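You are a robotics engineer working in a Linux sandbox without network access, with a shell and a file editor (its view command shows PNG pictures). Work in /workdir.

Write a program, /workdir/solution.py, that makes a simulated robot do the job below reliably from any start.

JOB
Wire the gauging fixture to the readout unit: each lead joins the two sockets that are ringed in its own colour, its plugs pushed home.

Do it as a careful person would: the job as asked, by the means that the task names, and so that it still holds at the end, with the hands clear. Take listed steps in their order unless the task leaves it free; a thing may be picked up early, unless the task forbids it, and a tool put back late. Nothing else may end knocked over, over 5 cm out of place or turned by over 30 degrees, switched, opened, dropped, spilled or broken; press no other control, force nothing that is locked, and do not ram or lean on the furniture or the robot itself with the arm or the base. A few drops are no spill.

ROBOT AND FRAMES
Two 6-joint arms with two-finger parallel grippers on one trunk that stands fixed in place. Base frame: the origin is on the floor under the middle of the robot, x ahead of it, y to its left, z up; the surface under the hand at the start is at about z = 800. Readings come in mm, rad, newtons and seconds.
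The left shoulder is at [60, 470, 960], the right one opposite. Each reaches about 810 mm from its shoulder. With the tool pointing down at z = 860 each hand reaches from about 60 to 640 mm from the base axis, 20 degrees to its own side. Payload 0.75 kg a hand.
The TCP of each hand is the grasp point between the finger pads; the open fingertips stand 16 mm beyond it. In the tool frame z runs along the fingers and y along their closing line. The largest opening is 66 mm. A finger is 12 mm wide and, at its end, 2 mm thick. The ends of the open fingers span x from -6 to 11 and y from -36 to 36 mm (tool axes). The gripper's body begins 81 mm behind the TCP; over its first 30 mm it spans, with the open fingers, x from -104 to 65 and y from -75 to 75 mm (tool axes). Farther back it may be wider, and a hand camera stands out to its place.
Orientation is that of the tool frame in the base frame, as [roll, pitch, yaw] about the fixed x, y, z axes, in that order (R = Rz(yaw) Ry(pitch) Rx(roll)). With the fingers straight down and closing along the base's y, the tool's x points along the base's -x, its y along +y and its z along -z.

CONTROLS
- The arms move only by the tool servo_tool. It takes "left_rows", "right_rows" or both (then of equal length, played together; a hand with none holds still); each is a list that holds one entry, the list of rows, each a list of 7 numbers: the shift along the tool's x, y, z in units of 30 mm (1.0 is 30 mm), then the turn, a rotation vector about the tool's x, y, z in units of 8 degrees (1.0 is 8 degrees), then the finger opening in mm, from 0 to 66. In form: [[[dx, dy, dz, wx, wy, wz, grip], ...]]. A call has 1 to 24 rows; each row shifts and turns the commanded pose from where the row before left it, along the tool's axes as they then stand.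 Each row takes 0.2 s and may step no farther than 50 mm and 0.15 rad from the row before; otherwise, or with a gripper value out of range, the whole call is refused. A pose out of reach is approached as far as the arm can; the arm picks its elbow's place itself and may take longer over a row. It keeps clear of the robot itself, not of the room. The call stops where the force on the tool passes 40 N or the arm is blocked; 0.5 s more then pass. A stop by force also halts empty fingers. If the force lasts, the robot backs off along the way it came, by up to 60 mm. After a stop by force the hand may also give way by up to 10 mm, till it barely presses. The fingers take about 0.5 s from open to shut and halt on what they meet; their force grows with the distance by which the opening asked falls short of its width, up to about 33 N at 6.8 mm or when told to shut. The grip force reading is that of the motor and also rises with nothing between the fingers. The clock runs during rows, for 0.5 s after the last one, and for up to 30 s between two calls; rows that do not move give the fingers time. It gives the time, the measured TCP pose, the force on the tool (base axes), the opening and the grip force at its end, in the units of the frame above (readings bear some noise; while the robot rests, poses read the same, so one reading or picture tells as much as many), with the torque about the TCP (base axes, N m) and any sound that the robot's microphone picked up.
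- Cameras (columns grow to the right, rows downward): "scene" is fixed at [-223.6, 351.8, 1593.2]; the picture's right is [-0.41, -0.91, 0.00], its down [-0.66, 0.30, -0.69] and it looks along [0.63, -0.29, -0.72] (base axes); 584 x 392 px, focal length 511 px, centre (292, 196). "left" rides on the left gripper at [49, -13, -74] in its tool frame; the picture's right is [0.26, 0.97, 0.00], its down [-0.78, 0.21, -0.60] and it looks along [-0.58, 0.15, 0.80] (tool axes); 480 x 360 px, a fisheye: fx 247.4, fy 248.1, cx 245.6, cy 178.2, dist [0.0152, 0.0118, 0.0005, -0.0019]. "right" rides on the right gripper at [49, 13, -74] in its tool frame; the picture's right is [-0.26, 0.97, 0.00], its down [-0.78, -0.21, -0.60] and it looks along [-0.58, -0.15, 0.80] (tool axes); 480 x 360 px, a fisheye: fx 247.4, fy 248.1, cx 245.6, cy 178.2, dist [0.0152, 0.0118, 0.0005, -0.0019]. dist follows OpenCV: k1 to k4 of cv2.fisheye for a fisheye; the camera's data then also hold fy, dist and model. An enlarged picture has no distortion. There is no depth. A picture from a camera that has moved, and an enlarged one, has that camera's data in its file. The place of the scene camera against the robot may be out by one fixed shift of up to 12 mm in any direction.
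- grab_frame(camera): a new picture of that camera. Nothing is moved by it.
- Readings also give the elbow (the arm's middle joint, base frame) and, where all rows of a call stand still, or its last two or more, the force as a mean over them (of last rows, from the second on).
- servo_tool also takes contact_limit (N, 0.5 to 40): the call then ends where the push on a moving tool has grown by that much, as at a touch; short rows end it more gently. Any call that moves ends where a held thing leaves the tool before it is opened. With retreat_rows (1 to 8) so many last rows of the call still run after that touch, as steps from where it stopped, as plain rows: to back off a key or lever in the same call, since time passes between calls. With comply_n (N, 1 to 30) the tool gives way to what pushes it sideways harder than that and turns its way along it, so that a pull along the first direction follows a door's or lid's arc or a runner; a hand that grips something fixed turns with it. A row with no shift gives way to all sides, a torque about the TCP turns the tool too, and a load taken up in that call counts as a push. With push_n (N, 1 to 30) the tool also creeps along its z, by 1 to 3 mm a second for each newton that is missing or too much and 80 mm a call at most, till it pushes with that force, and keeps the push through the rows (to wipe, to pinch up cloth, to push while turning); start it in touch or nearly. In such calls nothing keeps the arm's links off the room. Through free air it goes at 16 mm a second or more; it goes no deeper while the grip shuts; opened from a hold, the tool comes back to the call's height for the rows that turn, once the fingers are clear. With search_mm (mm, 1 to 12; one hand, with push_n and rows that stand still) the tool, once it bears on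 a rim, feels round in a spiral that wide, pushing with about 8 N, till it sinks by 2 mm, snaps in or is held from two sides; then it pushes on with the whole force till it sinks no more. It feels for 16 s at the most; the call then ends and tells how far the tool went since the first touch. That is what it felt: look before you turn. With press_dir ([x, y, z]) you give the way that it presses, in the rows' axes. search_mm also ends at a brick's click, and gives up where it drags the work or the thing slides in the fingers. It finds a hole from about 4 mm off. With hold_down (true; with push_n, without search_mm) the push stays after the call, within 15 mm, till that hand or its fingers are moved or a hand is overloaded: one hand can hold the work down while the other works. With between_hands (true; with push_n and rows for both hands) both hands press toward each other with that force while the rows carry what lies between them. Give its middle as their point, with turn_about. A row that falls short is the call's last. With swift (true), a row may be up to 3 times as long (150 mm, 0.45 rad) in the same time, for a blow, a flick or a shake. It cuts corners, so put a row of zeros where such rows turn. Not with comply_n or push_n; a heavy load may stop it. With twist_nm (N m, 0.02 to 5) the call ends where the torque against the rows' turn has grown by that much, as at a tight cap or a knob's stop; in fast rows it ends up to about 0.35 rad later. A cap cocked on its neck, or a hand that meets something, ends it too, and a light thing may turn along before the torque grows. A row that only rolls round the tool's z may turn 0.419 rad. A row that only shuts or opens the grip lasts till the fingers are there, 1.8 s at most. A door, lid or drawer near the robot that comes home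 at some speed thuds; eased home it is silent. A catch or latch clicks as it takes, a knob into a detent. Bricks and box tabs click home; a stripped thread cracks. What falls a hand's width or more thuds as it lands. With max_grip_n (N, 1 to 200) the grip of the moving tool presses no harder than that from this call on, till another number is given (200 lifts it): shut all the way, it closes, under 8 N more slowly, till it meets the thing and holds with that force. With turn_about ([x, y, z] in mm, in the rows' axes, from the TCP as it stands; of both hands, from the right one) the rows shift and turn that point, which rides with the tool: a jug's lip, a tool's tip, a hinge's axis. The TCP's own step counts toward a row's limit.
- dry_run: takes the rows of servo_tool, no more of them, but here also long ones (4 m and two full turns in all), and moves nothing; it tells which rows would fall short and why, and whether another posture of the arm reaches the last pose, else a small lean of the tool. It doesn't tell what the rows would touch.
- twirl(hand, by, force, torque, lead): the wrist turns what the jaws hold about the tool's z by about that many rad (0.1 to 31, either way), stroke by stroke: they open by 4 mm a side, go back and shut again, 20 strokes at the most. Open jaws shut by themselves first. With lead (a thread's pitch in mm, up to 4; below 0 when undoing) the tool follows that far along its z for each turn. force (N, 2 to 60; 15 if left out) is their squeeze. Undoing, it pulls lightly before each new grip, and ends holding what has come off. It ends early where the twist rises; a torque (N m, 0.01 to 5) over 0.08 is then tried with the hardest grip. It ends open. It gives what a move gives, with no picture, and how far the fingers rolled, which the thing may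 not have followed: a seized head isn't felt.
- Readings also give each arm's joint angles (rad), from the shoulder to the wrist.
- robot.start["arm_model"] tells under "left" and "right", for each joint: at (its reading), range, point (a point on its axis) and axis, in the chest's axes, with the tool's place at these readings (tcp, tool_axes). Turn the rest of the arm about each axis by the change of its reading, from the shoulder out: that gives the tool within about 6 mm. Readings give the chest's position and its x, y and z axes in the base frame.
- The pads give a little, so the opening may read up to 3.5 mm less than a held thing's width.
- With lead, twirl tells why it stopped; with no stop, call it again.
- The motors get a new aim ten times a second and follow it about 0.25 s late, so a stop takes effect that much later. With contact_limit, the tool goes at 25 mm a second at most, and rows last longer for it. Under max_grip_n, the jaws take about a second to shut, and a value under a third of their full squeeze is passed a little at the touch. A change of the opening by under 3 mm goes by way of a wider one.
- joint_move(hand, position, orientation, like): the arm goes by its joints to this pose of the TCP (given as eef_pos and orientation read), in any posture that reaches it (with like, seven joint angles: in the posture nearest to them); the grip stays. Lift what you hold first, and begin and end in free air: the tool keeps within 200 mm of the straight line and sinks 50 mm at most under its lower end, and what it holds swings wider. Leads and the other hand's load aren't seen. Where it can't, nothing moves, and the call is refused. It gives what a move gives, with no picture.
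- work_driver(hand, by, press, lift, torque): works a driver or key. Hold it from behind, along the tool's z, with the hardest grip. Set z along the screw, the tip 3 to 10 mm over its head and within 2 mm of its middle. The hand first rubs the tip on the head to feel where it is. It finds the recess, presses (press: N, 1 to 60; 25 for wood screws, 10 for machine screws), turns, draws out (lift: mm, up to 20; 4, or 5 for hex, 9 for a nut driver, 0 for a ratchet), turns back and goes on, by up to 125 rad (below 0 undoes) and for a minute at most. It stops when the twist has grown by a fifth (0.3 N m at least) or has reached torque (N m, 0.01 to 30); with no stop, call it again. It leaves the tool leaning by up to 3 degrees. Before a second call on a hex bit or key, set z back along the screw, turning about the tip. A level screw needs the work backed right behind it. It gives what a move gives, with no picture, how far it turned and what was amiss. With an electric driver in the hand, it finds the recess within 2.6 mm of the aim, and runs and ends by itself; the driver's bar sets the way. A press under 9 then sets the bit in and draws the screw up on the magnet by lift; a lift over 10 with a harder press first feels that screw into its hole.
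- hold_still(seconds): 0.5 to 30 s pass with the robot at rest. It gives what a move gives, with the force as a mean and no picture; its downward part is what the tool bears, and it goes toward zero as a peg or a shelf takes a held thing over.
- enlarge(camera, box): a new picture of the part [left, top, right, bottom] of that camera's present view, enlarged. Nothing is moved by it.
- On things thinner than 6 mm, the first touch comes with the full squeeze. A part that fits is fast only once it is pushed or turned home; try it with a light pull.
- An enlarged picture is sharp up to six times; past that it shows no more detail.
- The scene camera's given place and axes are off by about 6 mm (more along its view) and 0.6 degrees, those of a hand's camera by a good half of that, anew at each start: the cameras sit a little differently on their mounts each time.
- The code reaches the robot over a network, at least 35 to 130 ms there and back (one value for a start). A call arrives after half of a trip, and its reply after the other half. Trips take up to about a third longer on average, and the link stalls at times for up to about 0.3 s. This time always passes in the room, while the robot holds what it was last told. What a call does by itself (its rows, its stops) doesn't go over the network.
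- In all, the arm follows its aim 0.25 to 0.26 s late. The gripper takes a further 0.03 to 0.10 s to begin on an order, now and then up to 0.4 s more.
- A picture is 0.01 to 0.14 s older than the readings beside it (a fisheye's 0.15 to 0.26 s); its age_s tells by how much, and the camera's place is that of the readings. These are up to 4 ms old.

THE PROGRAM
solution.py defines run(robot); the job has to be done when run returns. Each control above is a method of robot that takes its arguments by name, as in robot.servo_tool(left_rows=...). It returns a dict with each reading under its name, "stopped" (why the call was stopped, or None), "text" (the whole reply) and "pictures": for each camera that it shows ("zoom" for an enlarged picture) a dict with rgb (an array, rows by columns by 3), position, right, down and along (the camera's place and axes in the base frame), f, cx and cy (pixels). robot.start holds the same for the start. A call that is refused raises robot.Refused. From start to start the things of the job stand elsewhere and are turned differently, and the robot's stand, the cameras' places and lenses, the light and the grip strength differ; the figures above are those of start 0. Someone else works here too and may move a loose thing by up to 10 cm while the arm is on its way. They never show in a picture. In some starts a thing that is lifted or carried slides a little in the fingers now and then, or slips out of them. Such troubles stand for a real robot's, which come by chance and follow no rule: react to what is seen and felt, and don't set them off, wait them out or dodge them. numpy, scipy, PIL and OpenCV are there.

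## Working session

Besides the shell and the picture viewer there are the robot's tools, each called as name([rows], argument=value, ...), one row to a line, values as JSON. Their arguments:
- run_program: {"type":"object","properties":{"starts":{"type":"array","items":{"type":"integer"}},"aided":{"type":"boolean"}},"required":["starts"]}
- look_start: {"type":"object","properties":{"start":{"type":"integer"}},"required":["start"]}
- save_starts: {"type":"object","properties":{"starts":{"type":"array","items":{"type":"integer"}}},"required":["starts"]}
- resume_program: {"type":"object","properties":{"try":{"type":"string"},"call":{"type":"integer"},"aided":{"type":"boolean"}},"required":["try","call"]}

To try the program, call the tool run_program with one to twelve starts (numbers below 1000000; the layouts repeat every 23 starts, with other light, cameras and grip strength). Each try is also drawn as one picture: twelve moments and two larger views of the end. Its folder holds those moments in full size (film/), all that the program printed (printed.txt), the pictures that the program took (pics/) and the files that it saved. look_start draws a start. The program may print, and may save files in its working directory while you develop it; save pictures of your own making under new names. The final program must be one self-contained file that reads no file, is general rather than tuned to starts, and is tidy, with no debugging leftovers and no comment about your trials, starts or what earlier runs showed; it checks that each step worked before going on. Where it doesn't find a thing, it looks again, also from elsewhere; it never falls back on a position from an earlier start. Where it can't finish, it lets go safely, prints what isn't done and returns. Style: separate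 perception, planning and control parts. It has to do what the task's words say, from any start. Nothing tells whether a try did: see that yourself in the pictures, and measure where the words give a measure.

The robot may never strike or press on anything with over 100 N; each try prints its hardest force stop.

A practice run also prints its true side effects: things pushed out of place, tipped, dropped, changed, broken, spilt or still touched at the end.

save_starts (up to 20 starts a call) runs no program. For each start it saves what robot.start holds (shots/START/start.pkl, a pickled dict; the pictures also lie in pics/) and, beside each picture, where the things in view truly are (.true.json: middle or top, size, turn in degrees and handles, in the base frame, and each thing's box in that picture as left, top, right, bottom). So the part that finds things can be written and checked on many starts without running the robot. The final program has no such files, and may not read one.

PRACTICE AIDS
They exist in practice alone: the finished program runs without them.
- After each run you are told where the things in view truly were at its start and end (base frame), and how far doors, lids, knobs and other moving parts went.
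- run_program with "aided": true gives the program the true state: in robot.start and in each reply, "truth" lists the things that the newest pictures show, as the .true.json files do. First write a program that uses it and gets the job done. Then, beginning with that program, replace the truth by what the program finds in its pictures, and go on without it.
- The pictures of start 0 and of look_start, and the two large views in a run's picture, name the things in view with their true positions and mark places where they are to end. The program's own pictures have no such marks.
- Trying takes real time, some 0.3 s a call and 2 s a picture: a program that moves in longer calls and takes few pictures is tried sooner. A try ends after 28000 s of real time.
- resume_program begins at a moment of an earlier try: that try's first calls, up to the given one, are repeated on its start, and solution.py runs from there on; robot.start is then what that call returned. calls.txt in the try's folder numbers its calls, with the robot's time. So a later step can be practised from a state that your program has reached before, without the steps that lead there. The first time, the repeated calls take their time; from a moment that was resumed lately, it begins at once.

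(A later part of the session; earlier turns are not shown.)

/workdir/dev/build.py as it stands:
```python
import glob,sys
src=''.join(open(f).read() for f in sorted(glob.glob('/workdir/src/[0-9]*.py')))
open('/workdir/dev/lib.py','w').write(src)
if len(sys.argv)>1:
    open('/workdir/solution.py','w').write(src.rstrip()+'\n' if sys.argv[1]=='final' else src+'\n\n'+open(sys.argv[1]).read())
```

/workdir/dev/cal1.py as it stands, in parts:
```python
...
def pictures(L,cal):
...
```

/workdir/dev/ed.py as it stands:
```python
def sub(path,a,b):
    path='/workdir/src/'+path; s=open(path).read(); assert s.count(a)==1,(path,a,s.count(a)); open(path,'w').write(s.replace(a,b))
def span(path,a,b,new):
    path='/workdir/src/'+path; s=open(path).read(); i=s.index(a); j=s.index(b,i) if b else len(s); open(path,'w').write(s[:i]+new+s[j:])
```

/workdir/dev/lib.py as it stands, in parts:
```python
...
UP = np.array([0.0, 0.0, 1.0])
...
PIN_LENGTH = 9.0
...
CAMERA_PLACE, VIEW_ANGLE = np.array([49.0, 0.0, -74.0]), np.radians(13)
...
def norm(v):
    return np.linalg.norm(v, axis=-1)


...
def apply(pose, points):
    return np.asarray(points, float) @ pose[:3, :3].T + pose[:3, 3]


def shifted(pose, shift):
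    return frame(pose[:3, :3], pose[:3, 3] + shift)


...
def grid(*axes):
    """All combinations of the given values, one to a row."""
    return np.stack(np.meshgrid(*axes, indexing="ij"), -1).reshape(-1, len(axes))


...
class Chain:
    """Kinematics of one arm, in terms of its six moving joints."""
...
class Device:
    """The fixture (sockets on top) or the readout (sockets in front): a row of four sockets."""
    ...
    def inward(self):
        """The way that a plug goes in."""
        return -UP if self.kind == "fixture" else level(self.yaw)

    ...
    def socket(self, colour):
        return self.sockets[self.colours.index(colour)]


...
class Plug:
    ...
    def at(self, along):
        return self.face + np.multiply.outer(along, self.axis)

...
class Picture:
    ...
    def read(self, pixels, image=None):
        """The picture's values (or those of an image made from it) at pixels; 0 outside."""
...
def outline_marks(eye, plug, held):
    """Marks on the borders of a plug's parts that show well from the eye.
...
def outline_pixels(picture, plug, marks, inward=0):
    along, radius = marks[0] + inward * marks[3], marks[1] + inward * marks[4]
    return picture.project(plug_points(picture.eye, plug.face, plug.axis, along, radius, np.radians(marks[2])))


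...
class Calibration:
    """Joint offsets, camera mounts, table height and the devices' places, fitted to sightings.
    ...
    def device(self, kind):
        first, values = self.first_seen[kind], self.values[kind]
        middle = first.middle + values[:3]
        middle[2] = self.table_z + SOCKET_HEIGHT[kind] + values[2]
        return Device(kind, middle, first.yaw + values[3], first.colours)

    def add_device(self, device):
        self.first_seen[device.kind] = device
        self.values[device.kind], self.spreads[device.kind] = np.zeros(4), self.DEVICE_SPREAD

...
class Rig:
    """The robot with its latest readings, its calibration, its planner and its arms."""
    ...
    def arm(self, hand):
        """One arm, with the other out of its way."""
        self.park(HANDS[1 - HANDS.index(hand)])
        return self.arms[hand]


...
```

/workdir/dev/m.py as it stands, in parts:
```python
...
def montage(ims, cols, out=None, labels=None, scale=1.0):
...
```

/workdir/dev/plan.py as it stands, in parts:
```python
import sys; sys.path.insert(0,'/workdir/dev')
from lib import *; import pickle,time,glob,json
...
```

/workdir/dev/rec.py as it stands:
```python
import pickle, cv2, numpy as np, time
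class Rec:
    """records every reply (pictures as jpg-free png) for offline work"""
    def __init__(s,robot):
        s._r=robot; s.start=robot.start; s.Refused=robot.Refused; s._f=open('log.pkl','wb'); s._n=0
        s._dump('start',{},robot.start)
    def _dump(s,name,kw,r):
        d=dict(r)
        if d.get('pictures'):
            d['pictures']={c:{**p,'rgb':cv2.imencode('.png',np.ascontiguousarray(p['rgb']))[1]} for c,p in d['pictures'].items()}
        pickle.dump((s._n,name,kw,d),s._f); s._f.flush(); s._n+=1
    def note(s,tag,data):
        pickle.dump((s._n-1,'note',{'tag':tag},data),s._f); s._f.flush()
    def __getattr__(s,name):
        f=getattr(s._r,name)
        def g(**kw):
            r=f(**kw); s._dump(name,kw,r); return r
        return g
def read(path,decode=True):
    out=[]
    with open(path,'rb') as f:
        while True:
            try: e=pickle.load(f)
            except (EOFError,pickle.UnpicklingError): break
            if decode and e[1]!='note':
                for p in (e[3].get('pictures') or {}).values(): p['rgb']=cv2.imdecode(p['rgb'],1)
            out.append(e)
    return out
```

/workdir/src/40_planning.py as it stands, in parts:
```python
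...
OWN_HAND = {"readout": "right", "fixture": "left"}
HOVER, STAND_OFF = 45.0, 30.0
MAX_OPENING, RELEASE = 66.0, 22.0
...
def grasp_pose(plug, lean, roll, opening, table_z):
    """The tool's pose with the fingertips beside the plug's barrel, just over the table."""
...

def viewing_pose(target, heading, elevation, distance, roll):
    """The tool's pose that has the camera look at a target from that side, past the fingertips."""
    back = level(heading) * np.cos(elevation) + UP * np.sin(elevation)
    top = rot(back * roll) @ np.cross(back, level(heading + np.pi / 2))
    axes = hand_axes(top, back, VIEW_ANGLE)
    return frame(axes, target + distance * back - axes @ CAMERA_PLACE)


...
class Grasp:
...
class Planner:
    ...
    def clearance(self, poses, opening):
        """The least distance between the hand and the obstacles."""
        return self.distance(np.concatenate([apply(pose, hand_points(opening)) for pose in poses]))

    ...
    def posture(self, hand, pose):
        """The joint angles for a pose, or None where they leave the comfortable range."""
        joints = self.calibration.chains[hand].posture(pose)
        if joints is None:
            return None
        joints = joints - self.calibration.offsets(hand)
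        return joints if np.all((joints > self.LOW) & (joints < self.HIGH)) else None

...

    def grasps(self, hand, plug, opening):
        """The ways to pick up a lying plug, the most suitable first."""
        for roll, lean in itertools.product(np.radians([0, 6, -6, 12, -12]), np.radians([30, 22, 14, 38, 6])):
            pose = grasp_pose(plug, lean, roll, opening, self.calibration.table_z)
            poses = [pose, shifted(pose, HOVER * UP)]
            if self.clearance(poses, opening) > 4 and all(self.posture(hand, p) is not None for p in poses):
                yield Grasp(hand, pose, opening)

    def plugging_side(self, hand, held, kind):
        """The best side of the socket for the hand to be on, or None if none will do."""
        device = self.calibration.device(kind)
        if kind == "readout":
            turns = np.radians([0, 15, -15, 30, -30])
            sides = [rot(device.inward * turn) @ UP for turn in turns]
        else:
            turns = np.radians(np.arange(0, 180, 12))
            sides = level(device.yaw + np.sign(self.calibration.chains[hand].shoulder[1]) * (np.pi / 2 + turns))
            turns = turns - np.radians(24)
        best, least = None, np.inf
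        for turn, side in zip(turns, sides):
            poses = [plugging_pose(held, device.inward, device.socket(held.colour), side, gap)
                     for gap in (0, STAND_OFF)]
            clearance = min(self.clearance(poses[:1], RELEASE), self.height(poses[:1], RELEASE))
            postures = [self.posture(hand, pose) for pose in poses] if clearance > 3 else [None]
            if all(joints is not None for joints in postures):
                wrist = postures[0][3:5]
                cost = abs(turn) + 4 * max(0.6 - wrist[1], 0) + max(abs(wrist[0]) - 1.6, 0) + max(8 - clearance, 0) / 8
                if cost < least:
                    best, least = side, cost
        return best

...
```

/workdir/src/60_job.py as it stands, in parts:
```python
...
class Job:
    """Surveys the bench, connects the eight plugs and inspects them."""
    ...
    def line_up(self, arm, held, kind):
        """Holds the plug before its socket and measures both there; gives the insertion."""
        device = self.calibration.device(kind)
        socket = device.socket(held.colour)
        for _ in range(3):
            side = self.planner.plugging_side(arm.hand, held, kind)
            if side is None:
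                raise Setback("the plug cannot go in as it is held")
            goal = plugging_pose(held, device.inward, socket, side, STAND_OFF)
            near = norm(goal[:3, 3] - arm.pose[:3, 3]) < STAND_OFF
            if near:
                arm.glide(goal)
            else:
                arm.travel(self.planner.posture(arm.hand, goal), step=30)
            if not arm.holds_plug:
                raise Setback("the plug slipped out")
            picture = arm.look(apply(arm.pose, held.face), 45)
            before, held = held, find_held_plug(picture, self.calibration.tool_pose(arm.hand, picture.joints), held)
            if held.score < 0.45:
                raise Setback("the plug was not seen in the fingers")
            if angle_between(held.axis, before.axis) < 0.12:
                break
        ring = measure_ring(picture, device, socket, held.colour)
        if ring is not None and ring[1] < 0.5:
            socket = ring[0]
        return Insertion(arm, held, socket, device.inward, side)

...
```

```bash
cd /workdir; python - <<'E'
import sys; sys.path.insert(0,'/workdir/dev')
from ed import *
span('40_planning.py','    def grasps(self','    def plugging_side','''    def grasps(self, hand, plug, usual):
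        """The ways to pick up a lying plug, the most suitable first."""
        ways = grid([30, 22, 14, 6, 38], [0, 6, -6, 12, -12, 18, -18], sorted({usual, min(usual, 18.0)}))
        costs = np.abs(ways[:, 0] - 28) / 10 + (ways[:, 1] / 8) ** 2 + (usual - ways[:, 2]) / 4
        for lean, roll, opening in ways[np.argsort(costs, kind="stable")]:
            pose = grasp_pose(plug, np.radians(lean), np.radians(roll), opening, self.calibration.table_z)
            poses = [pose, shifted(pose, HOVER * UP)]
            if self.clearance(poses, opening) > 3 and all(self.posture(hand, p) is not None for p in poses):
                yield Grasp(hand, pose, opening)

''')
sub('40_planning.py','for gap in (0, STAND_OFF)]','for gap in (0, stand_off(held))]')
sub('40_planning.py','''def viewing_pose''','''def stand_off(held):
    """The gap before a socket at which the camera sees its ring well."""
    return max(30.0, 46 + (CAMERA_PLACE - held.face) @ held.axis)


def viewing_pose''')
sub('40_planning.py','HOVER, STAND_OFF = 45.0, 30.0','HOVER = 45.0')
sub('60_job.py','''side, STAND_OFF)
            near = norm(goal[:3, 3] - arm.pose[:3, 3]) < STAND_OFF
            if near:
''','''side, stand_off(held))
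            if norm(apply(arm.pose, held.face) - socket) < stand_off(held) + 10:
''')
E
cat > dev/trace.py <<'E'
import sys,time as _time; sys.path.insert(0,'/workdir/dev')
from rec import Rec
import pickle, traceback
np.set_printoptions(precision=1,suppress=True,linewidth=200)
LOG=open('my.txt','w'); STATE={}
def say(*a):
    r=STATE.get('rec'); print('%3d'%(r._n-1 if r else 0),'%5.1f'%(STATE['job'].rig.reply['t'] if 'job' in STATE else 0),*a,file=LOG,flush=True)
def show(v):
    if isinstance(v,Plug): return f"<{v.colour[0]} {v.face} h{np.degrees(np.arctan2(v.axis[1],v.axis[0])):.0f} p{np.degrees(np.arcsin(v.axis[2])):.0f} s{v.score:.2f}>"
    if isinstance(v,Grasp): return f"<G {v.hand[0]} o{v.opening:.0f} lean{np.degrees(np.arcsin(v.pose[2,0])):.0f} roll{np.degrees(np.arcsin(v.pose[2,1])):.0f}>"
    if isinstance(v,Device): return f"<{v.kind} {v.middle} {v.yaw:.3f}>"
    if isinstance(v,Insertion): return f"<I {show(v.held)} d{v.socket-STATE['job'].calibration.device('fixture' if v.inward[2]<-.5 else 'readout').socket(v.held.colour)} side{np.round(v.side,2).tolist()}>"
    if isinstance(v,(list,tuple)): return '['+' '.join(map(show,v))+']'
    if isinstance(v,(float,np.floating)): return '%.2f'%v
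    if isinstance(v,(Arm,Picture,Job,Planner,Calibration)): return ''
    if isinstance(v,np.ndarray) and v.ndim>1: return ''
    return str(v)
def wrapf(owner,name,args=False,extra=None):
    f=globals()[name] if owner is None else getattr(owner,name)
    def g(*a,**k):
        try: r=f(*a,**k)
        except Setback as e: say(name,'SETBACK',e); raise
        say(name,*(show(x) for x in a[1:] if args),'->',show(r),extra(*a) if extra else '')
        return r
    if owner is None: globals()[name]=g
    else: setattr(owner,name,g)
def where(I):
    tip=apply(I.arm.pose,I.held.at(PIN_LENGTH))-I.socket
    return f"{np.array([tip@np.cross(I.inward,I.side),tip@I.side,I.gap])} {I.arm.rig.sounds} w{I.arm.width}"
for o,n,a,e in [(Job,'survey',1,lambda s,k:show(s.calibration.device(k))+str(np.round(s.calibration.values[OWN_HAND[k]]*np.r_[[57.3]*6,1,1,1,[57.3]*3],1))+show(s.calibration.table_z)),(Calibration,'learn',0,None),(Calibration,'fit',0,lambda s:len(s.ring_sightings)),(Job,'note_plugs',0,None),(Job,'close_in',1,None),(Arm,'take',0,lambda s,*a:s.width),
    (Arm,'settle',0,None),(None,'find_held_plug',0,None),(Job,'line_up',0,None),(Insertion,'enter',0,where),(Insertion,'push',0,where),(Insertion,'withstands_pull',0,where),(Job,'connect',1,None),(Job,'put_down',0,None),(None,'find_socketed_plug',0,None)]+STATE.get('more',[]):
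    wrapf(o,n,a,e)
_call=Rig.call
def call(self,control,**k):
    s=_call(self,control,**k)
    if s or self.reply.get('heard'): say('   !',control,s or '',self.reply.get('heard',''))
    return s
Rig.call=call
def run(robot):
    STATE['rec']=robot=Rec(robot); STATE['job']=job=Job(robot); t=_time.process_time()
    try: job.run()
    except Exception: traceback.print_exc(file=LOG); print(traceback.format_exc()[-600:])
    finally:
        say('cpu',round(_time.process_time()-t)); c=job.calibration
        pickle.dump(dict(values=c.values,first={k:(d.kind,d.middle,d.yaw,d.colours) for k,d in c.first_seen.items()},plugged=job.plugged),open('cal.pkl','wb'))
E
python dev/build.py dev/trace.py; python dev/plan.py | cut -c1-75
```

```text
0 V7 30/-12>0(-0.5,1.1) 30>0(-0.6,1.0) 30>0(-0.6,0.9) 30>0(-0.7,0.8) V7 30>
1 V7 30/-6>0(-0.6,1.0) 30>0(-0.6,0.9) 30>0(-0.6,0.8) 30>0(-0.7,0.7) V7 30>1
2 V7 30/-6>0(-0.6,1.0) 30>0(-0.6,0.9) 30>0(-0.7,0.8) 30>0(-0.7,0.7) V7 30>1
3 V7 22/-6>0(-0.4,0.9) 30>0(-0.7,0.8) 30>0(-0.7,0.7) 30>0(-0.8,0.6) V7 30>1
4 V7 30>-15(-0.4,0.8) 30>0(-0.5,1.1) none 30>0(-0.6,0.8) V7 30>114(1.6,0.7)
5 V7 22/-6>0(-0.4,0.9) 30>0(-0.7,0.8) 30>0(-0.7,0.7) 30>0(-0.8,0.6) V7 30>1
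6 V7 22/-6>0(-0.4,0.9) 30o16>0(-0.7,0.8) 30o16>0(-0.7,0.7) 30>0(-0.8,0.6) V
7 V7 30/-6>0(-0.6,0.8) 30>0(-0.7,0.8) 30>0(-0.7,0.7) 30>0(-0.8,0.6) V7 30>1
8 V7 30>0(-0.6,1.0) 30>0(-0.6,0.9) 14>0(-0.3,0.9) 30>0(-0.7,0.7) V7 30>102(
9 V7 14>0(-0.2,1.0) 30>0(-0.7,0.8) 30>0(-0.7,0.7) 30>0(-0.8,0.6) V7 30>102(
10 V7 30>0(-0.7,0.7) 30>0(-0.7,0.7) 30>0(-0.8,0.6) 30>0(-0.8,0.5) V7 30>102
11 V7 30>0(-0.6,1.0) 30>0(-0.6,0.9) 30>0(-0.7,0.8) 30>0(-0.7,0.7) V7 30>102
12 V7 30>0(-0.7,0.7) 30>0(-0.7,0.7) 30>0(-0.8,0.6) 30>0(-0.8,0.5) V7 30>102
13 V7 30/-6>0(-0.6,1.0) 30>0(-0.6,0.9) 30>0(-0.7,0.8) 30>0(-0.7,0.7) V7 30>
14 V7 30/-12>0(-0.7,0.7) 30>0(-0.7,0.7) 30>0(-0.8,0.6) 30>0(-0.8,0.5) V7 30
15 V7 14/-12>0(-0.2,1.2) 30>0(-0.6,0.9) 30>0(-0.6,0.8) 30>0(-0.7,0.7) V7 30
16 V7 30>0(-0.6,0.7) 30>0(-0.6,0.7) 30>0(-0.7,0.6) 30>0(-0.7,0.5) V7 30>102
17 V7 30>0(-0.6,0.8) 30>0(-0.7,0.8) 30>0(-0.7,0.7) 30>0(-0.8,0.6) V7 30>102
18 V7 6>0(-0.1,1.0) 30>0(-0.8,0.6) 30>0(-0.8,0.5) 30>15(-0.9,0.7) V7 30>162
19 V7 22/-6>0(-0.4,0.9) 30>0(-0.6,0.8) 30>0(-0.7,0.7) 30>0(-0.7,0.6) V7 30>
20 V7 6/-12>0(-0.1,1.5) 30>0(-0.6,1.0) 30>0(-0.6,0.9) 30>0(-0.7,0.8) V7 30>
21 V7 22/-6>0(-0.4,1.0) 30>0(-0.6,0.8) 30>0(-0.6,0.7) 30>0(-0.7,0.6) V7 30>
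22 V7 30/-6>0(-0.6,1.0) 30>0(-0.6,0.9) 30>0(-0.7,0.8) 30>0(-0.7,0.7) V7 30>
```

run_program(starts=[0], aided=true)

```text
start 0: the program ran to its end; ended at 2424 s after 1121 calls; force stops 1, the hardest at 43 N; side effects: none; picture: runs/014_start0/film.png
truly, at the start (base frame, mm): green lead middle [251.0, 151.0, 802.0]; green plug middle [247.0, 400.0, 806.0], turned 0.0 degrees; green plug middle [248.0, -97.0, 806.0], turned -180.0 degrees; red lead middle [295.0, 120.0, 803.0]; red plug middle [292.0, 364.0, 806.0], turned 0.0 degrees; red plug middle [292.0, -124.0, 806.0], turned 180.0 degrees; blue lead middle [325.0, 120.0, 803.0]; blue plug middle [321.0, 369.0, 806.0], turned 0.0 degrees; blue plug middle [321.0, -129.0, 806.0], turned 180.0 degrees; yellow lead middle [364.0, 147.0, 803.0]; yellow plug middle [357.0, 390.0, 806.0], turned 1.0 degrees; yellow plug middle [364.0, -97.0, 806.0], turned -179.0 degrees; dial arm middle [588.0, 316.0, 925.0], turned to -0.0 degrees (shut 0.0, open 100.0); drill bush middle [334.0, -240.0, 815.0], turned -90.0 degrees; drill bush middle [370.0, -240.0, 815.0], turned -90.0 degrees; drill bush middle [406.0, -240.0, 815.0], turned -90.0 degrees
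truly, at the end (base frame, mm): green lead middle [352.0, 105.0, 851.0]; green plug middle [428.0, 235.0, 881.0], turned -56.0 degrees; green plug middle [377.0, -75.0, 829.0], turned -97.0 degrees; red lead middle [367.0, 141.0, 854.0]; red plug middle [428.0, 315.0, 881.0], turned -79.0 degrees; red plug middle [378.0, -35.0, 830.0], turned -83.0 degrees; blue lead middle [389.0, 103.0, 841.0]; blue plug middle [428.0, 195.0, 881.0], turned -113.0 degrees; blue plug middle [377.0, 5.0, 830.0], turned -90.0 degrees; yellow lead middle [367.0, 173.0, 808.0]; yellow plug middle [349.0, 394.0, 807.0], turned 14.0 degrees; yellow plug middle [377.0, 45.0, 830.0], turned 180.0 degrees; shaft blank middle [274.0, -480.0, 819.0], turned 90.0 degrees; bush plate middle [338.0, -480.0, 806.0], turned -88.0 degrees; vee block middle [332.0, -685.0, 815.0], turned -12.0 degrees; 8 mm GO ring gauge middle [535.0, 515.0, 805.0], turned -103.0 degrees
truly, parts that move: dial arm turns from 0 (shut) to 100 (open) degrees: -0 at the start, -0 to -0 on the way, -0 at the end; dial needle turns from 0 (shut) to 576 (open) degrees: -0.1 at the start, -0.1 to -0.1 on the way, -0.1 at the end; dial plunger slides from 0 (shut) to 8 (open) mm: -0 at the start, -0 to -0 on the way, -0 at the end; right bench drawer slides from 0 (shut) to 340 (open) mm: 0 at the start, 0 to 0 on the way, 0 at the end; lid of the gauge case turns from 0 (shut) to 105 (open) degrees: -0 at the start, -0 to -0 on the way, -0 at the end
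blue at the fixture: no loose plug was found
blue at the fixture: no loose plug was found
blue at the fixture: no loose plug was found
yellow at the fixture: no loose plug was found
yellow at the fixture: a move was stopped: stopped in row 10 (right hand): the arm was blocked; the commanded pose is now the measured one
yellow at the fixture: no loose plug was found
yellow at the fixture: no loose plug was found
yellow at the fixture: a move was stopped: stopped in row 6 (right hand): the force on the tool passed its limit at 43 N (the readings are from after the stop); the commanded pose is now the measured one
red at the fixture: no loose plug was found
INSPECT fixture blue 0.48 0.3
INSPECT fixture green 0.44 0.6
INSPECT fixture yellow 0.18 -0.0
INSPECT fixture red 0.72 0.7
INSPECT readout green 0.92 1.7
INSPECT readout red 0.87 0.3
INSPECT readout blue 0.87 1.0
INSPECT readout yellow 0.92 0.6
```

```bash
cd /workdir; cut -c1-230 runs/014_start0/my.txt | head -110
```

```text
 22  49.8 fit -> 0.30 1
 22  49.8 fit -> 0.30 3
 22  49.8 fit -> 0.27 7
 22  49.8 learn -> 7 
 22  49.8 survey fixture -> None <fixture [436.  254.7 865.5] 0.001>[-0.1 -0.   0.6  0.3 -2.9  0.5 -0.2  0.6  8.1 -0.2 -0.3 -0.1]798.63
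 42 100.1 fit -> 0.28 13
 42 100.1 fit -> 0.28 14
 42 100.1 fit -> 0.27 14
 42 100.1 learn -> 7 
 42 100.1 survey readout -> None <readout [399.7 -20.2 828.9] -0.013>[-0.   0.3 -0.3 -2.  -0.6 -0.3  0.3 -0.1 -4.6  0.6 -0.  -0.1]799.22
 45 110.0 note_plugs -> [<r [ 299.5 -141.   806.2] h-91 p1 s0.73> <b [ 328.1 -146.1  806. ] h-91 p1 s0.71> <g [ 257.2 -113.7  806.1] h-89 p0 s0.64> <y [ 371.5 -115.3  806. ] h-89 p1 s0.58>] 
 47 113.6 note_plugs -> [<b [ 328.2 -145.9  806. ] h-91 p-0 s0.53>] 
 48 113.6 note_plugs -> [<r [ 299.3 -140.7  806.1] h-91 p1 s0.84> <b [ 328.2 -146.   806.3] h-91 p1 s0.77>] 
 48 113.6 close_in <y [ 371.5 -115.3  806. ] h-89 p1 s0.58> readout 21.00 -> None 
 50 117.0 note_plugs -> [<y [ 372.7 -114.1  805.8] h-80 p0 s0.22>] 
 52 120.5 note_plugs -> [<y [ 371.6 -115.   806.2] h-90 p0 s0.84> <b [ 326.5 -145.7  805.8] h-99 p-0 s0.27>] 
 52 120.5 close_in <y [ 372.7 -114.1  805.8] h-80 p0 s0.22> readout 21.00 -> [<y [ 371.6 -115.   806.2] h-90 p0 s0.84> <G r o21 lean29 roll-12>] 
 54 123.5 settle -> 0.86 
 56 126.3 take -> <y [18.5 -0.3 23. ] h-0 p29 s0.84> 11.2
 59 133.6 find_held_plug -> <y [18.1  0.2 22.4] h0 p29 s0.96> 
 59 133.6 line_up -> <I <y [18.1  0.2 22.4] h0 p29 s0.96> d[-0.  -0.1 -0.3] side[0.0, 0.0, 1.0]> 
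 62 137.2 settle -> 0.85 
 65 143.2 enter -> True [ 0.2 -1.1  5.8]  w11.2
 66 145.1    ! servo_tool  snap
 66 145.1 push -> True [ 0.4 -0.6  0.7] snap w11.2
 67 146.3 withstands_pull -> True [ 0.5 -0.4  0. ] snap w11.2
 69 148.9 connect readout yellow -> None 
 72 155.8 note_plugs -> [<b [ 328.5 -146.1  806.3] h-91 p1 s0.80>] 
 72 155.8 close_in <b [ 326.5 -145.7  805.8] h-99 p-0 s0.27> readout 21.00 -> [<b [ 328.5 -146.1  806.3] h-91 p1 s0.80> <G r o21 lean30 roll0>] 
 76 160.5 settle -> 0.54 
 78 163.3 take -> <b [18.4  0.7 21.7] h0 p30 s0.80> 11.7
 81 169.5 find_held_plug -> <b [18.2 -0.1 21.5] h-0 p29 s0.96> 
 81 169.5 line_up -> <I <b [18.2 -0.1 21.5] h-0 p29 s0.96> d[-0. -0. -0.] side[0.0, 0.0, 1.0]> 
 83 171.8 settle -> 0.38 
 86 177.6 enter -> True [ 0.2 -0.1  6.4]  w11.7
 87 179.6    ! servo_tool  snap
 87 179.6 push -> True [-0.4  0.3  2.3] snap w11.7
 88 180.8 withstands_pull -> True [-0.1  0.1  2.1] snap w11.7
 90 183.4 connect readout blue -> None 
 93 189.8 note_plugs -> [<r [ 299.3 -140.7  806.1] h-91 p0 s0.92>] 
 93 189.8 close_in <r [ 299.3 -140.7  806.1] h-91 p1 s0.84> readout 21.00 -> [<r [ 299.3 -140.7  806.1] h-91 p0 s0.92> <G r o21 lean30 roll0>] 
 95 192.6 settle -> 0.70 
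 97 195.3 take -> <r [17.8 -1.1 21.7] h-0 p30 s0.92> 11.7
100 201.6 find_held_plug -> <r [17.7  0.  21.9] h0 p29 s0.98> 
100 201.6 line_up -> <I <r [17.7  0.  21.9] h0 p29 s0.98> d[0.  0.1 0.1] side[0.0, 0.0, 1.0]> 
103 205.0 settle -> 0.96 
104 207.0 enter -> True [0.1 0.3 7.2]  w11.7
105 208.8    ! servo_tool  snap
105 208.8 push -> True [-0.   0.1  1.2] snap w11.7
106 210.1 withstands_pull -> True [0.2 0.1 1.4] snap w11.7
108 212.6 connect readout red -> None 
110 216.9 note_plugs -> [] 
111 216.9 note_plugs -> [<g [ 256.7 -114.1  806.1] h-91 p1 s0.79>] 
111 216.9 close_in <g [ 257.2 -113.7  806.1] h-89 p0 s0.64> readout 21.00 -> None 
113 219.2 note_plugs -> [] 
114 219.2 note_plugs -> [<g [ 257.1 -114.1  806.3] h-90 p1 s0.85>] 
114 219.2 close_in <g [ 256.7 -114.1  806.1] h-91 p1 s0.79> readout 21.00 -> None 
116 221.5 note_plugs -> [] 
117 221.5 note_plugs -> [<g [ 256.6 -114.1  806.2] h-91 p1 s0.85>] 
117 221.5 close_in <g [ 257.1 -114.1  806.3] h-90 p1 s0.85> readout 21.00 -> None 
119 223.8 note_plugs -> [] 
120 223.8 note_plugs -> [<g [ 256.8 -114.1  806. ] h-91 p1 s0.79>] 
120 223.8 close_in <g [ 256.6 -114.1  806.2] h-91 p1 s0.85> readout 21.00 -> None 
122 225.9 note_plugs -> [] 
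123 225.9 note_plugs -> [<g [ 257.2 -114.1  806.1] h-90 p0 s0.74>] 
123 225.9 close_in <g [ 256.8 -114.1  806. ] h-91 p1 s0.79> readout 21.00 -> None 
125 228.4 note_plugs -> [] 
126 228.4 note_plugs -> [<g [ 256.7 -113.9  806.2] h-91 p1 s0.78>] 
126 228.4 close_in <g [ 257.2 -114.1  806.1] h-90 p0 s0.74> readout 21.00 -> None 
128 230.7 note_plugs -> [] 
129 230.7 note_plugs -> [<g [ 256.6 -114.2  806.2] h-91 p1 s0.80>] 
129 230.7 close_in <g [ 256.7 -113.9  806.2] h-91 p1 s0.78> readout 21.00 -> None 
131 232.9 note_plugs -> [] 
132 232.9 note_plugs -> [<g [ 256.5 -114.1  806.1] h-91 p1 s0.86>] 
132 232.9 close_in <g [ 256.6 -114.2  806.2] h-91 p1 s0.80> readout 21.00 -> None 
134 235.2 note_plugs -> [] 
135 235.2 note_plugs -> [<g [ 256.9 -114.1  806.2] h-90 p1 s0.84>] 
135 235.2 close_in <g [ 256.5 -114.1  806.1] h-91 p1 s0.86> readout 21.00 -> None 
137 237.4 note_plugs -> [<g [ 256.4 -113.8  806.1] h-91 p-0 s0.34>] 
139 239.3 note_plugs -> [] 
140 239.3 note_plugs -> [<g [ 256.7 -114.2  806.1] h-91 p1 s0.86>] 
140 239.3 close_in <g [ 256.9 -114.1  806.2] h-90 p1 s0.84> readout 21.00 -> None 
142 241.6 note_plugs -> [] 
143 241.6 note_plugs -> [<g [ 256.7 -113.9  806.1] h-91 p1 s0.82>] 
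143 241.6 close_in <g [ 256.7 -114.2  806.1] h-91 p1 s0.86> readout 21.00 -> None 
145 243.9 note_plugs -> [<g [ 256.4 -114.   806. ] h-91 p0 s0.41>] 
145 243.9 close_in <g [ 256.7 -113.9  806.1] h-91 p1 s0.82> readout 21.00 -> [<g [ 256.4 -114.   806. ] h-91 p0 s0.41> <G r o21 lean30 roll0>] 
147 246.5 settle -> 0.38 
149 249.3 take -> <g [17.5 -0.2 21.2] h0 p30 s0.41> 11.7
151 254.6 find_held_plug -> <g [16.6  0.  20.8] h0 p30 s0.94> 
151 254.6 line_up -> <I <g [16.6  0.  20.8] h0 p30 s0.94> d[0.  0.2 0.2] side[0.0, 0.0, 1.0]> 
153 256.9 settle -> 0.39 
154 258.8 enter -> True [0.1 0.2 7.3]  w11.7
155 260.5    ! servo_tool  snap
155 260.5 push -> True [-0.2 -0.1  1. ] snap w11.7
156 261.7 withstands_pull -> True [ 0.1 -0.1  1.1] snap w11.7
158 264.3 connect readout green -> None 
162 277.0 note_plugs -> [<g [257.4 378.1 805.9] h91 p1 s0.73> <r [297.6 385.  806.3] h89 p1 s0.60> <b [335.9 382.2 806. ] h90 p-0 s0.47> <y [350.3 404.9 805.9] h97 p0 s0.25>] 
164 279.6 note_plugs -> [] 
165 279.6 note_plugs -> [] 
165 279.6 close_in <b [335.9 382.2 806. ] h90 p-0 s0.47> fixture 21.00 -> None 
167 283.5 note_plugs -> [] 
169 286.9 note_plugs -> [<r [297.3 385.  806.1] h89 p0 s0.59> <b [335.4 382.8 806.1] h90 p1 s0.39>] 
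171 290.1 note_plugs -> [] 
172 290.1 note_plugs -> [] 
172 290.1 close_in <b [335.4 382.8 806.1] h90 p1 s0.39> fixture 21.00 -> None 
174 294.4 note_plugs -> [] 
176 299.1 note_plugs -> [] 
178 303.9 note_plugs -> [] 
181 311.9 note_plugs -> [] 
```

View /workdir/runs/014_start0/film.png

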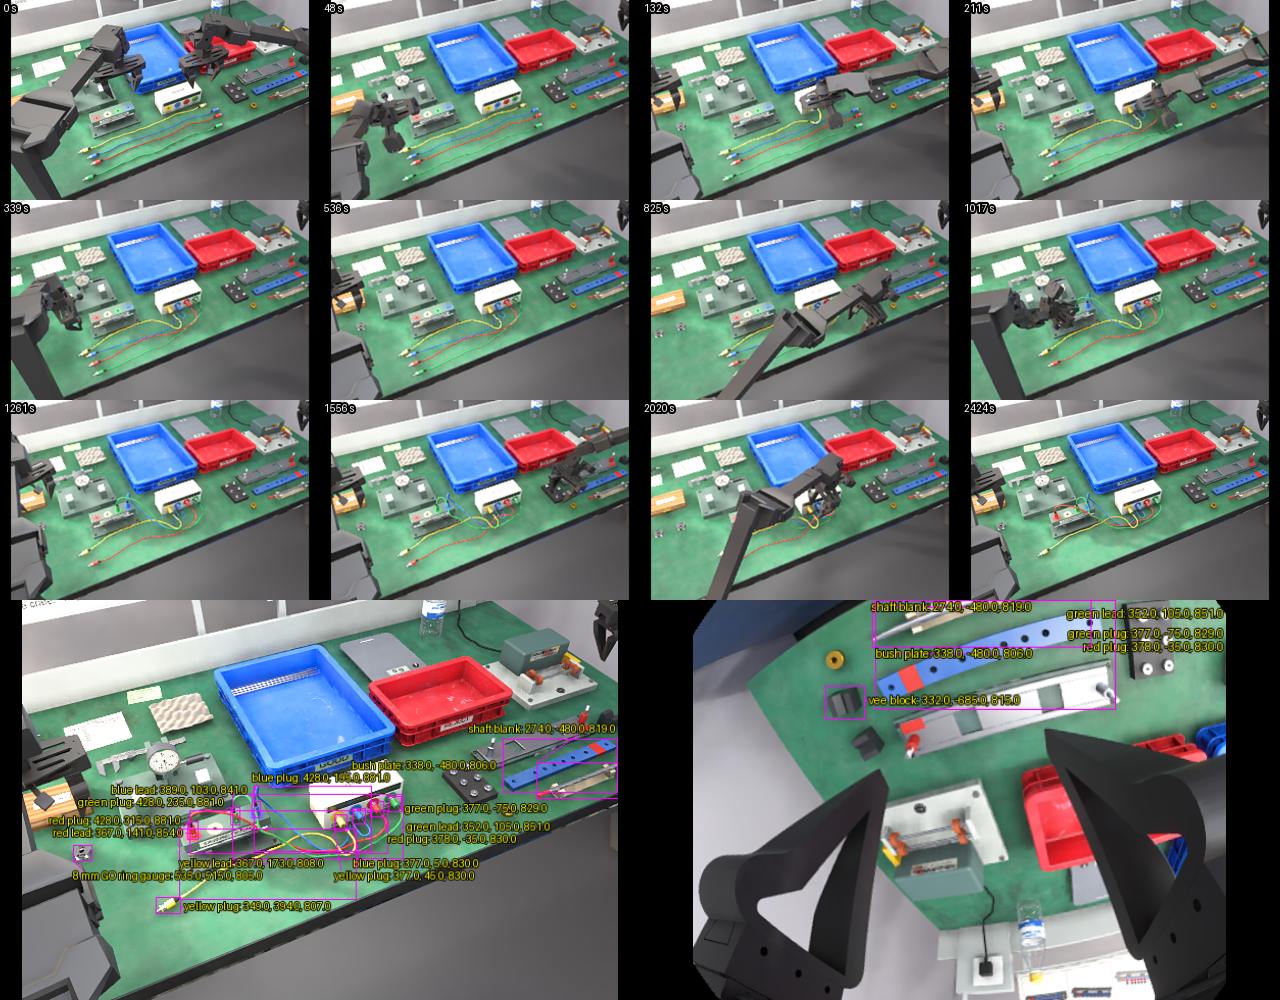

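```bash
cd /workdir; cat > dev/replay.py <<'E'
import sys; sys.path.insert(0,'/workdir/dev')
from lib import *; from rec import read; from cal1 import pictures; from m import montage; import pickle,glob,time
np.set_printoptions(precision=1,suppress=True,linewidth=200)
def load(run,only=None):
    run=glob.glob(f'/workdir/runs/{run}*')[0]
    L=read(run+'/log.pkl',decode=False); cal=Calibration(L[0][3]); c=pickle.load(open(run+'/cal.pkl','rb'))
    for k,v in c['first'].items(): cal.add_device(Device(*v))
    cal.values=c['values']
    keep=[]
    for e in L:
        if e[1] in('grab_frame','enlarge'):
            if only is not None and not only(e[0]): continue
            for p in e[3]['pictures'].values(): p['rgb']=cv2.imdecode(p['rgb'],1)
        keep.append(e)
    for p in L[0][3]['pictures'].values(): p['rgb']=cv2.imdecode(p['rgb'],1)
    return L,cal,{P.n:P for P in pictures(keep,cal)}
def draw(P,plugs=(),mask=True):
    im=P.rgb[:,:,::-1].copy()
    if mask: cv2.drawContours(im,cv2.findContours((P.clear<.5).astype(np.uint8),cv2.RETR_LIST,cv2.CHAIN_APPROX_SIMPLE)[0],-1,(255,0,255),1)
    for p in plugs:
        for q in outline_pixels(P,p,outline_marks(P.eye,p,False)): cv2.circle(im,tuple(np.rint(np.clip(q,-99,999)).astype(int)),1,(0,0,0),-1)
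    return im
def show(v): return f"<{v.colour[0]} {v.face} h{np.degrees(np.arctan2(v.axis[1],v.axis[0])):.0f} p{np.degrees(np.arcsin(v.axis[2])):.0f} s{v.score:.2f}>"
if __name__=='__main__':
    ns=list(map(int,sys.argv[2:])); L,cal,Ps=load(sys.argv[1],lambda n:n in ns)
    montage([draw(Ps[n]) for n in ns],min(len(ns),3 if len(ns)<7 else 4),'/workdir/view/a.png',ns,1 if len(ns)<7 else .8)
E
python dev/replay.py 014 45 47 110 162 164 165; cut -c1-200 runs/014_start0/my.txt | tail -n +110 | grep -v 'note_plugs\|close_in.*None' | head -70
```

```text
469 963.4 close_in <b [336.3 382.4 806.4] h91 p1 s0.60> fixture 25.00 -> [<b [336.5 382.3 805.7] h90 p1 s0.37> <G l o18 lean30 roll0>] 
471 966.2 settle -> 0.87 
473 969.0 take -> <b [17.  -0.  21.7] h-0 p29 s0.37> 11.7
476 975.4 find_held_plug -> <b [15.8 -0.4 21.5] h-1 p28 s0.76> 
476 975.4 line_up -> <I <b [15.8 -0.4 21.5] h-1 p28 s0.76> d[0.3 0.  0. ] side[-0.59, 0.81, 0.0]> 
479 981.8 settle -> 1.76 
480 983.4 enter -> True [-1.5  1.1  6.2]  w11.7
481 985.2    ! servo_tool  snap
481 985.2 push -> True [-1.6  1.2  0.8] snap w11.7
482 986.4 withstands_pull -> True [-1.8  1.2  0.7] snap w11.7
484 988.8 connect fixture blue -> None 
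487 996.2 close_in <g [257.1 378.1 805.6] h90 p1 s0.75> fixture 21.00 -> [<g [256.8 378.4 805.8] h91 p0 s0.58> <G l o21 lean30 roll0>] 
490 1000.1 settle -> 0.42 
492 1002.7 take -> <g [17.8  0.9 20.8] h0 p29 s0.58> 11.7
495 1009.4 find_held_plug -> <g [16.3  0.2 20.4] h0 p28 s0.98> 
495 1009.4 line_up -> <I <g [16.3  0.2 20.4] h0 p28 s0.98> d[0.3 0.1 0. ] side[-0.41, 0.91, 0.0]> 
498 1012.9 settle -> 2.15 
499 1014.5 enter -> True [-1.5  0.5  6.4]  w11.7
500 1016.1    ! servo_tool  snap
500 1016.1 push -> True [-1.2  0.6  1.2] snap w11.7
501 1017.1 withstands_pull -> True [-1.4  0.6  1.2] snap w11.7
503 1019.8 connect fixture green -> None 
718 1493.7    ! servo_tool stopped in row 10 (right hand): the arm was blocked; the commanded pose is now the measured one 
958 2051.7    ! servo_tool stopped in row 6 (right hand): the force on the tool passed its limit at 43 N (the readings are from after the stop); the commanded pose is now the measured one 
958 2051.7 connect fixture yellow -> None 
1093 2361.4 close_in <r [299.  391.5 806.1] h102 p1 s0.69> fixture 21.00 -> [<r [299.7 391.4 806.1] h101 p1 s0.60> <G l o21 lean30 roll0>] 
1097 2366.3 settle -> 1.74 
1099 2369.1 take -> <r [20.6 -2.4 22.7] h-0 p28 s0.60> 11.4
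1101 2373.8 find_held_plug -> <r [20.1  0.2 22.4] h0 p26 s0.96> 
1101 2373.8 line_up -> <I <r [20.1  0.2 22.4] h0 p26 s0.96> d[0.3 0.3 0. ] side[-0.41, 0.91, 0.0]> 
1104 2377.3 settle -> 2.17 
1107 2382.5 enter -> True [-1.2  0.6  6.6]  w11.4
1108 2384.3    ! servo_tool  snap
1108 2384.3 push -> True [-1.   0.4  0.9] snap w11.4
1109 2385.3 withstands_pull -> True [-1.1  0.5  0.7] snap w11.4
1111 2387.7 connect fixture red -> None 
1114 2397.8 find_socketed_plug -> <b [436.2 195.  866.3] h70 p-89 s0.48> 
1114 2397.8 find_socketed_plug -> <g [436.1 234.1 866.6] h-92 p-87 s0.44> 
1114 2397.8 find_socketed_plug -> <y [435.9 273.8 865.9] h-93 p-83 s0.18> 
1114 2397.8 find_socketed_plug -> <r [435.7 314.8 866.7] h149 p-88 s0.72> 
1119 2415.0 find_socketed_plug -> <g [397.3 -80.  829. ] h-1 p1 s0.92> 
1119 2415.0 find_socketed_plug -> <r [399.2 -39.8 828.7] h-0 p-1 s0.87> 
1119 2415.0 find_socketed_plug -> <b [399.    0.3 828.9] h1 p0 s0.87> 
1119 2415.0 find_socketed_plug -> <y [399.9  40.8 829. ] h3 p1 s0.92> 
1121 2424.2 cpu 186
```

View /workdir/view/a.png

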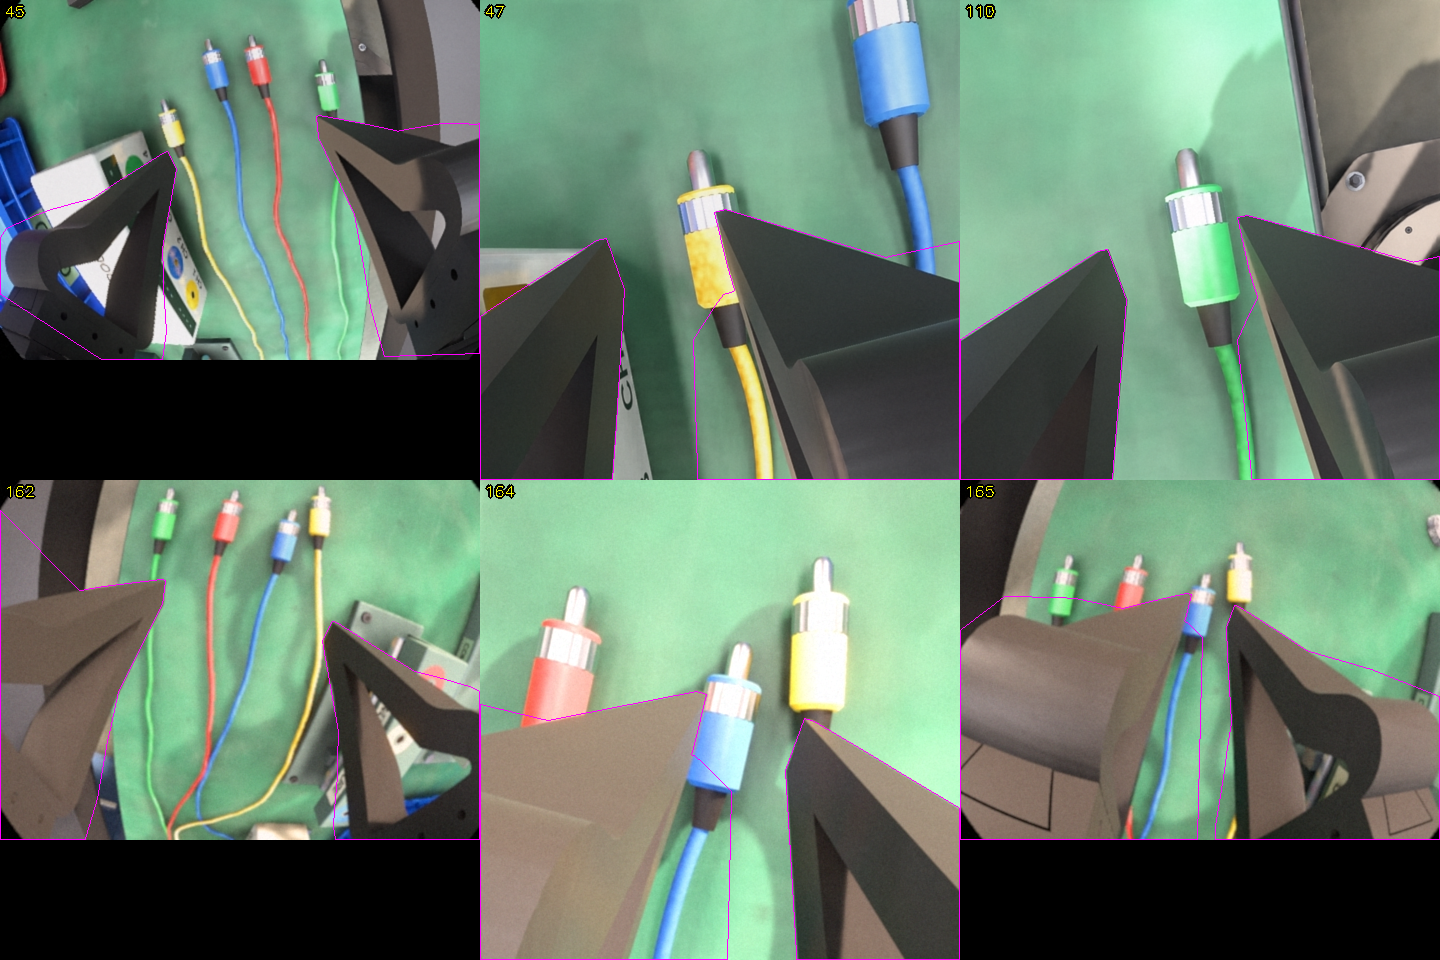

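```bash
cd /workdir; python - <<'E'
import sys; sys.path.insert(0,'dev')
from replay import *
L,cal,Ps=load('014',lambda n:False)
np.set_printoptions(precision=2)
for n in (715,716,717,718,719,955,956,957,958):
    e=L[n]; d=e[3]
    print(n,e[1],list(e[2])[:1],*( [d['right_eef_pos'],np.array(d['right_joint angles'])[Chain.JOINTS],d['left_eef_pos'],d['right_force']] if 'right_eef_pos' in d else []))
E
awk '$1>503 && $1<720' runs/014_start0/my.txt | grep '<y' | cut -c1-170 | head -24; awk '$1>958 && $1<1095' runs/014_start0/my.txt | grep '<r' | cut -c1-170 | head -12
```

```text
715 servo_tool ['left_rows'] [140.9, -614.3, 1018.2] [-1.76 -0.45  2.33  0.57  1.74 -2.14] [407.0, 242.3, 988.6] [-0.4, -3.8, 0.0]
716 servo_tool ['left_rows'] [140.9, -614.1, 1018.1] [-1.76 -0.45  2.33  0.57  1.75 -2.14] [425.3, 114.4, 904.2] [0.6, -2.5, 0.7]
717 grab_frame ['camera']
718 servo_tool ['right_rows'] [141.9, -742.2, 886.5] [-1.58  0.45  1.85  0.45  1.69 -2.53] [425.0, 114.2, 903.4] [1.1, -5.8, -2.1]
719 servo_tool ['right_rows'] [348.4, -499.1, 1122.9] [-0.08 -0.3   1.69 -0.03  1.62  0.06] [425.0, 114.4, 903.3] [-0.2, -2.3, -4.2]
955 servo_tool ['right_rows'] [171.6, -572.9, 907.6] [-1.54 -0.55  2.74  0.62  1.21  0.25] [343.1, 490.4, 1085.6] [1.5, -4.3, 3.8]
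956 servo_tool ['right_rows'] [171.5, -572.9, 907.6] [-1.54 -0.55  2.74  0.62  1.21  0.25] [343.1, 490.4, 1085.6] [0.5, -4.9, 4.6]
957 grab_frame ['camera']
958 servo_tool ['right_rows'] [135.7, -665.9, 900.9] [-1.73 -0.12  2.44  0.59  1.24  0.14] [343.1, 490.7, 1085.6] [-0.7, 5.1, 3.6]
507 1026.8 close_in <y [350.6 406.2 806. ] h103 p1 s0.33> fixture 21.00 -> None 
510 1031.1 close_in <y [220.  165.4 805.5] h102 p-1 s0.21> fixture 21.00 -> None 
513 1034.2 close_in <y [223.4  42.8 805.8] h88 p0 s0.23> fixture 21.00 -> None 
517 1042.4 close_in <y [ 204.  -112.2  805.8] h-88 p0 s0.27> fixture 21.00 -> None 
521 1050.7 close_in <y [206.7 -56.1 805.5] h76 p-1 s0.20> fixture 21.00 -> None 
526 1063.4 close_in <y [ 219.8 -381.8  805.7] h-85 p-0 s0.22> fixture 21.00 -> None 
529 1073.9 note_plugs -> [<r [298.2 385.1 806.2] h89 p1 s0.57> <y [351.5 405.3 806. ] h101 p1 s0.25>] 
532 1077.0 close_in <y [351.5 405.3 806. ] h101 p1 s0.25> fixture 21.00 -> None 
536 1083.6 note_plugs -> [<r [298.4 385.4 806. ] h88 p-0 s0.69> <y [351.  406.1 805.7] h102 p-1 s0.25>] 
539 1086.5 close_in <y [351.  406.1 805.7] h102 p-1 s0.25> fixture 21.00 -> None 
562 1146.0 note_plugs -> [<r [298.1 385.1 806.1] h89 p1 s0.69> <y [341.5 403.5 805.6] h111 p-0 s0.28>] 
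565 1149.3 note_plugs -> [<y [343.9 404.  805.6] h105 p-0 s0.22>] 
565 1149.3 close_in <y [341.5 403.5 805.6] h111 p-0 s0.28> fixture 21.00 -> None 
568 1152.2 close_in <y [343.9 404.  805.6] h105 p-0 s0.22> fixture 21.00 -> None 
611 1270.8 note_plugs -> [<y [ 219.3 -382.2  805.5] h-87 p-1 s0.21>] 
615 1277.9 close_in <y [ 219.3 -382.2  805.5] h-87 p-1 s0.21> fixture 21.00 -> None 
624 1298.5 note_plugs -> [<r [298.3 385.3 806.1] h89 p1 s0.49> <y [350.5 404.8 805.9] h98 p0 s0.22>] 
629 1303.6 close_in <y [350.5 404.8 805.9] h98 p0 s0.22> fixture 21.00 -> None 
673 1393.9 note_plugs -> [<r [297.9 385.3 806.1] h90 p1 s0.65> <y [350.9 405.8 805.9] h101 p1 s0.36>] 
678 1400.4 close_in <y [350.9 405.8 805.9] h101 p1 s0.36> fixture 21.00 -> None 
964 2064.7 close_in <r [299.6 392.  806. ] h101 p-0 s0.56> fixture 21.00 -> None 
966 2067.7 note_plugs -> [<r [300.  391.  805.9] h101 p-0 s0.55> <y [351.3 405.4 805.8] h99 p0 s0.24>] 
969 2070.4 close_in <r [300.  391.  805.9] h101 p-0 s0.55> fixture 21.00 -> None 
973 2077.2 note_plugs -> [<r [299.6 391.8 806.1] h101 p-0 s0.61>] 
976 2080.5 close_in <r [299.6 391.8 806.1] h101 p-0 s0.61> fixture 21.00 -> None 
996 2130.2 note_plugs -> [<r [300.4 391.3 806.1] h102 p1 s0.36>] 
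1000 2140.6 close_in <r [300.4 391.3 806.1] h102 p1 s0.36> fixture 21.00 -> None 
1002 2143.7 note_plugs -> [<r [299.2 391.6 806.1] h101 p1 s0.68> <y [351.3 406.7 805.8] h105 p-0 s0.28>] 
1005 2146.9 close_in <r [299.2 391.6 806.1] h101 p1 s0.68> fixture 21.00 -> None 
1055 2283.6 note_plugs -> [<r [300.4 391.2 806.1] h99 p0 s0.46>] 
1058 2286.3 close_in <r [300.4 391.2 806.1] h99 p0 s0.46> fixture 21.00 -> None 
1062 2292.8 note_plugs -> [<r [299.5 392.  806.2] h101 p1 s0.58>] 
```

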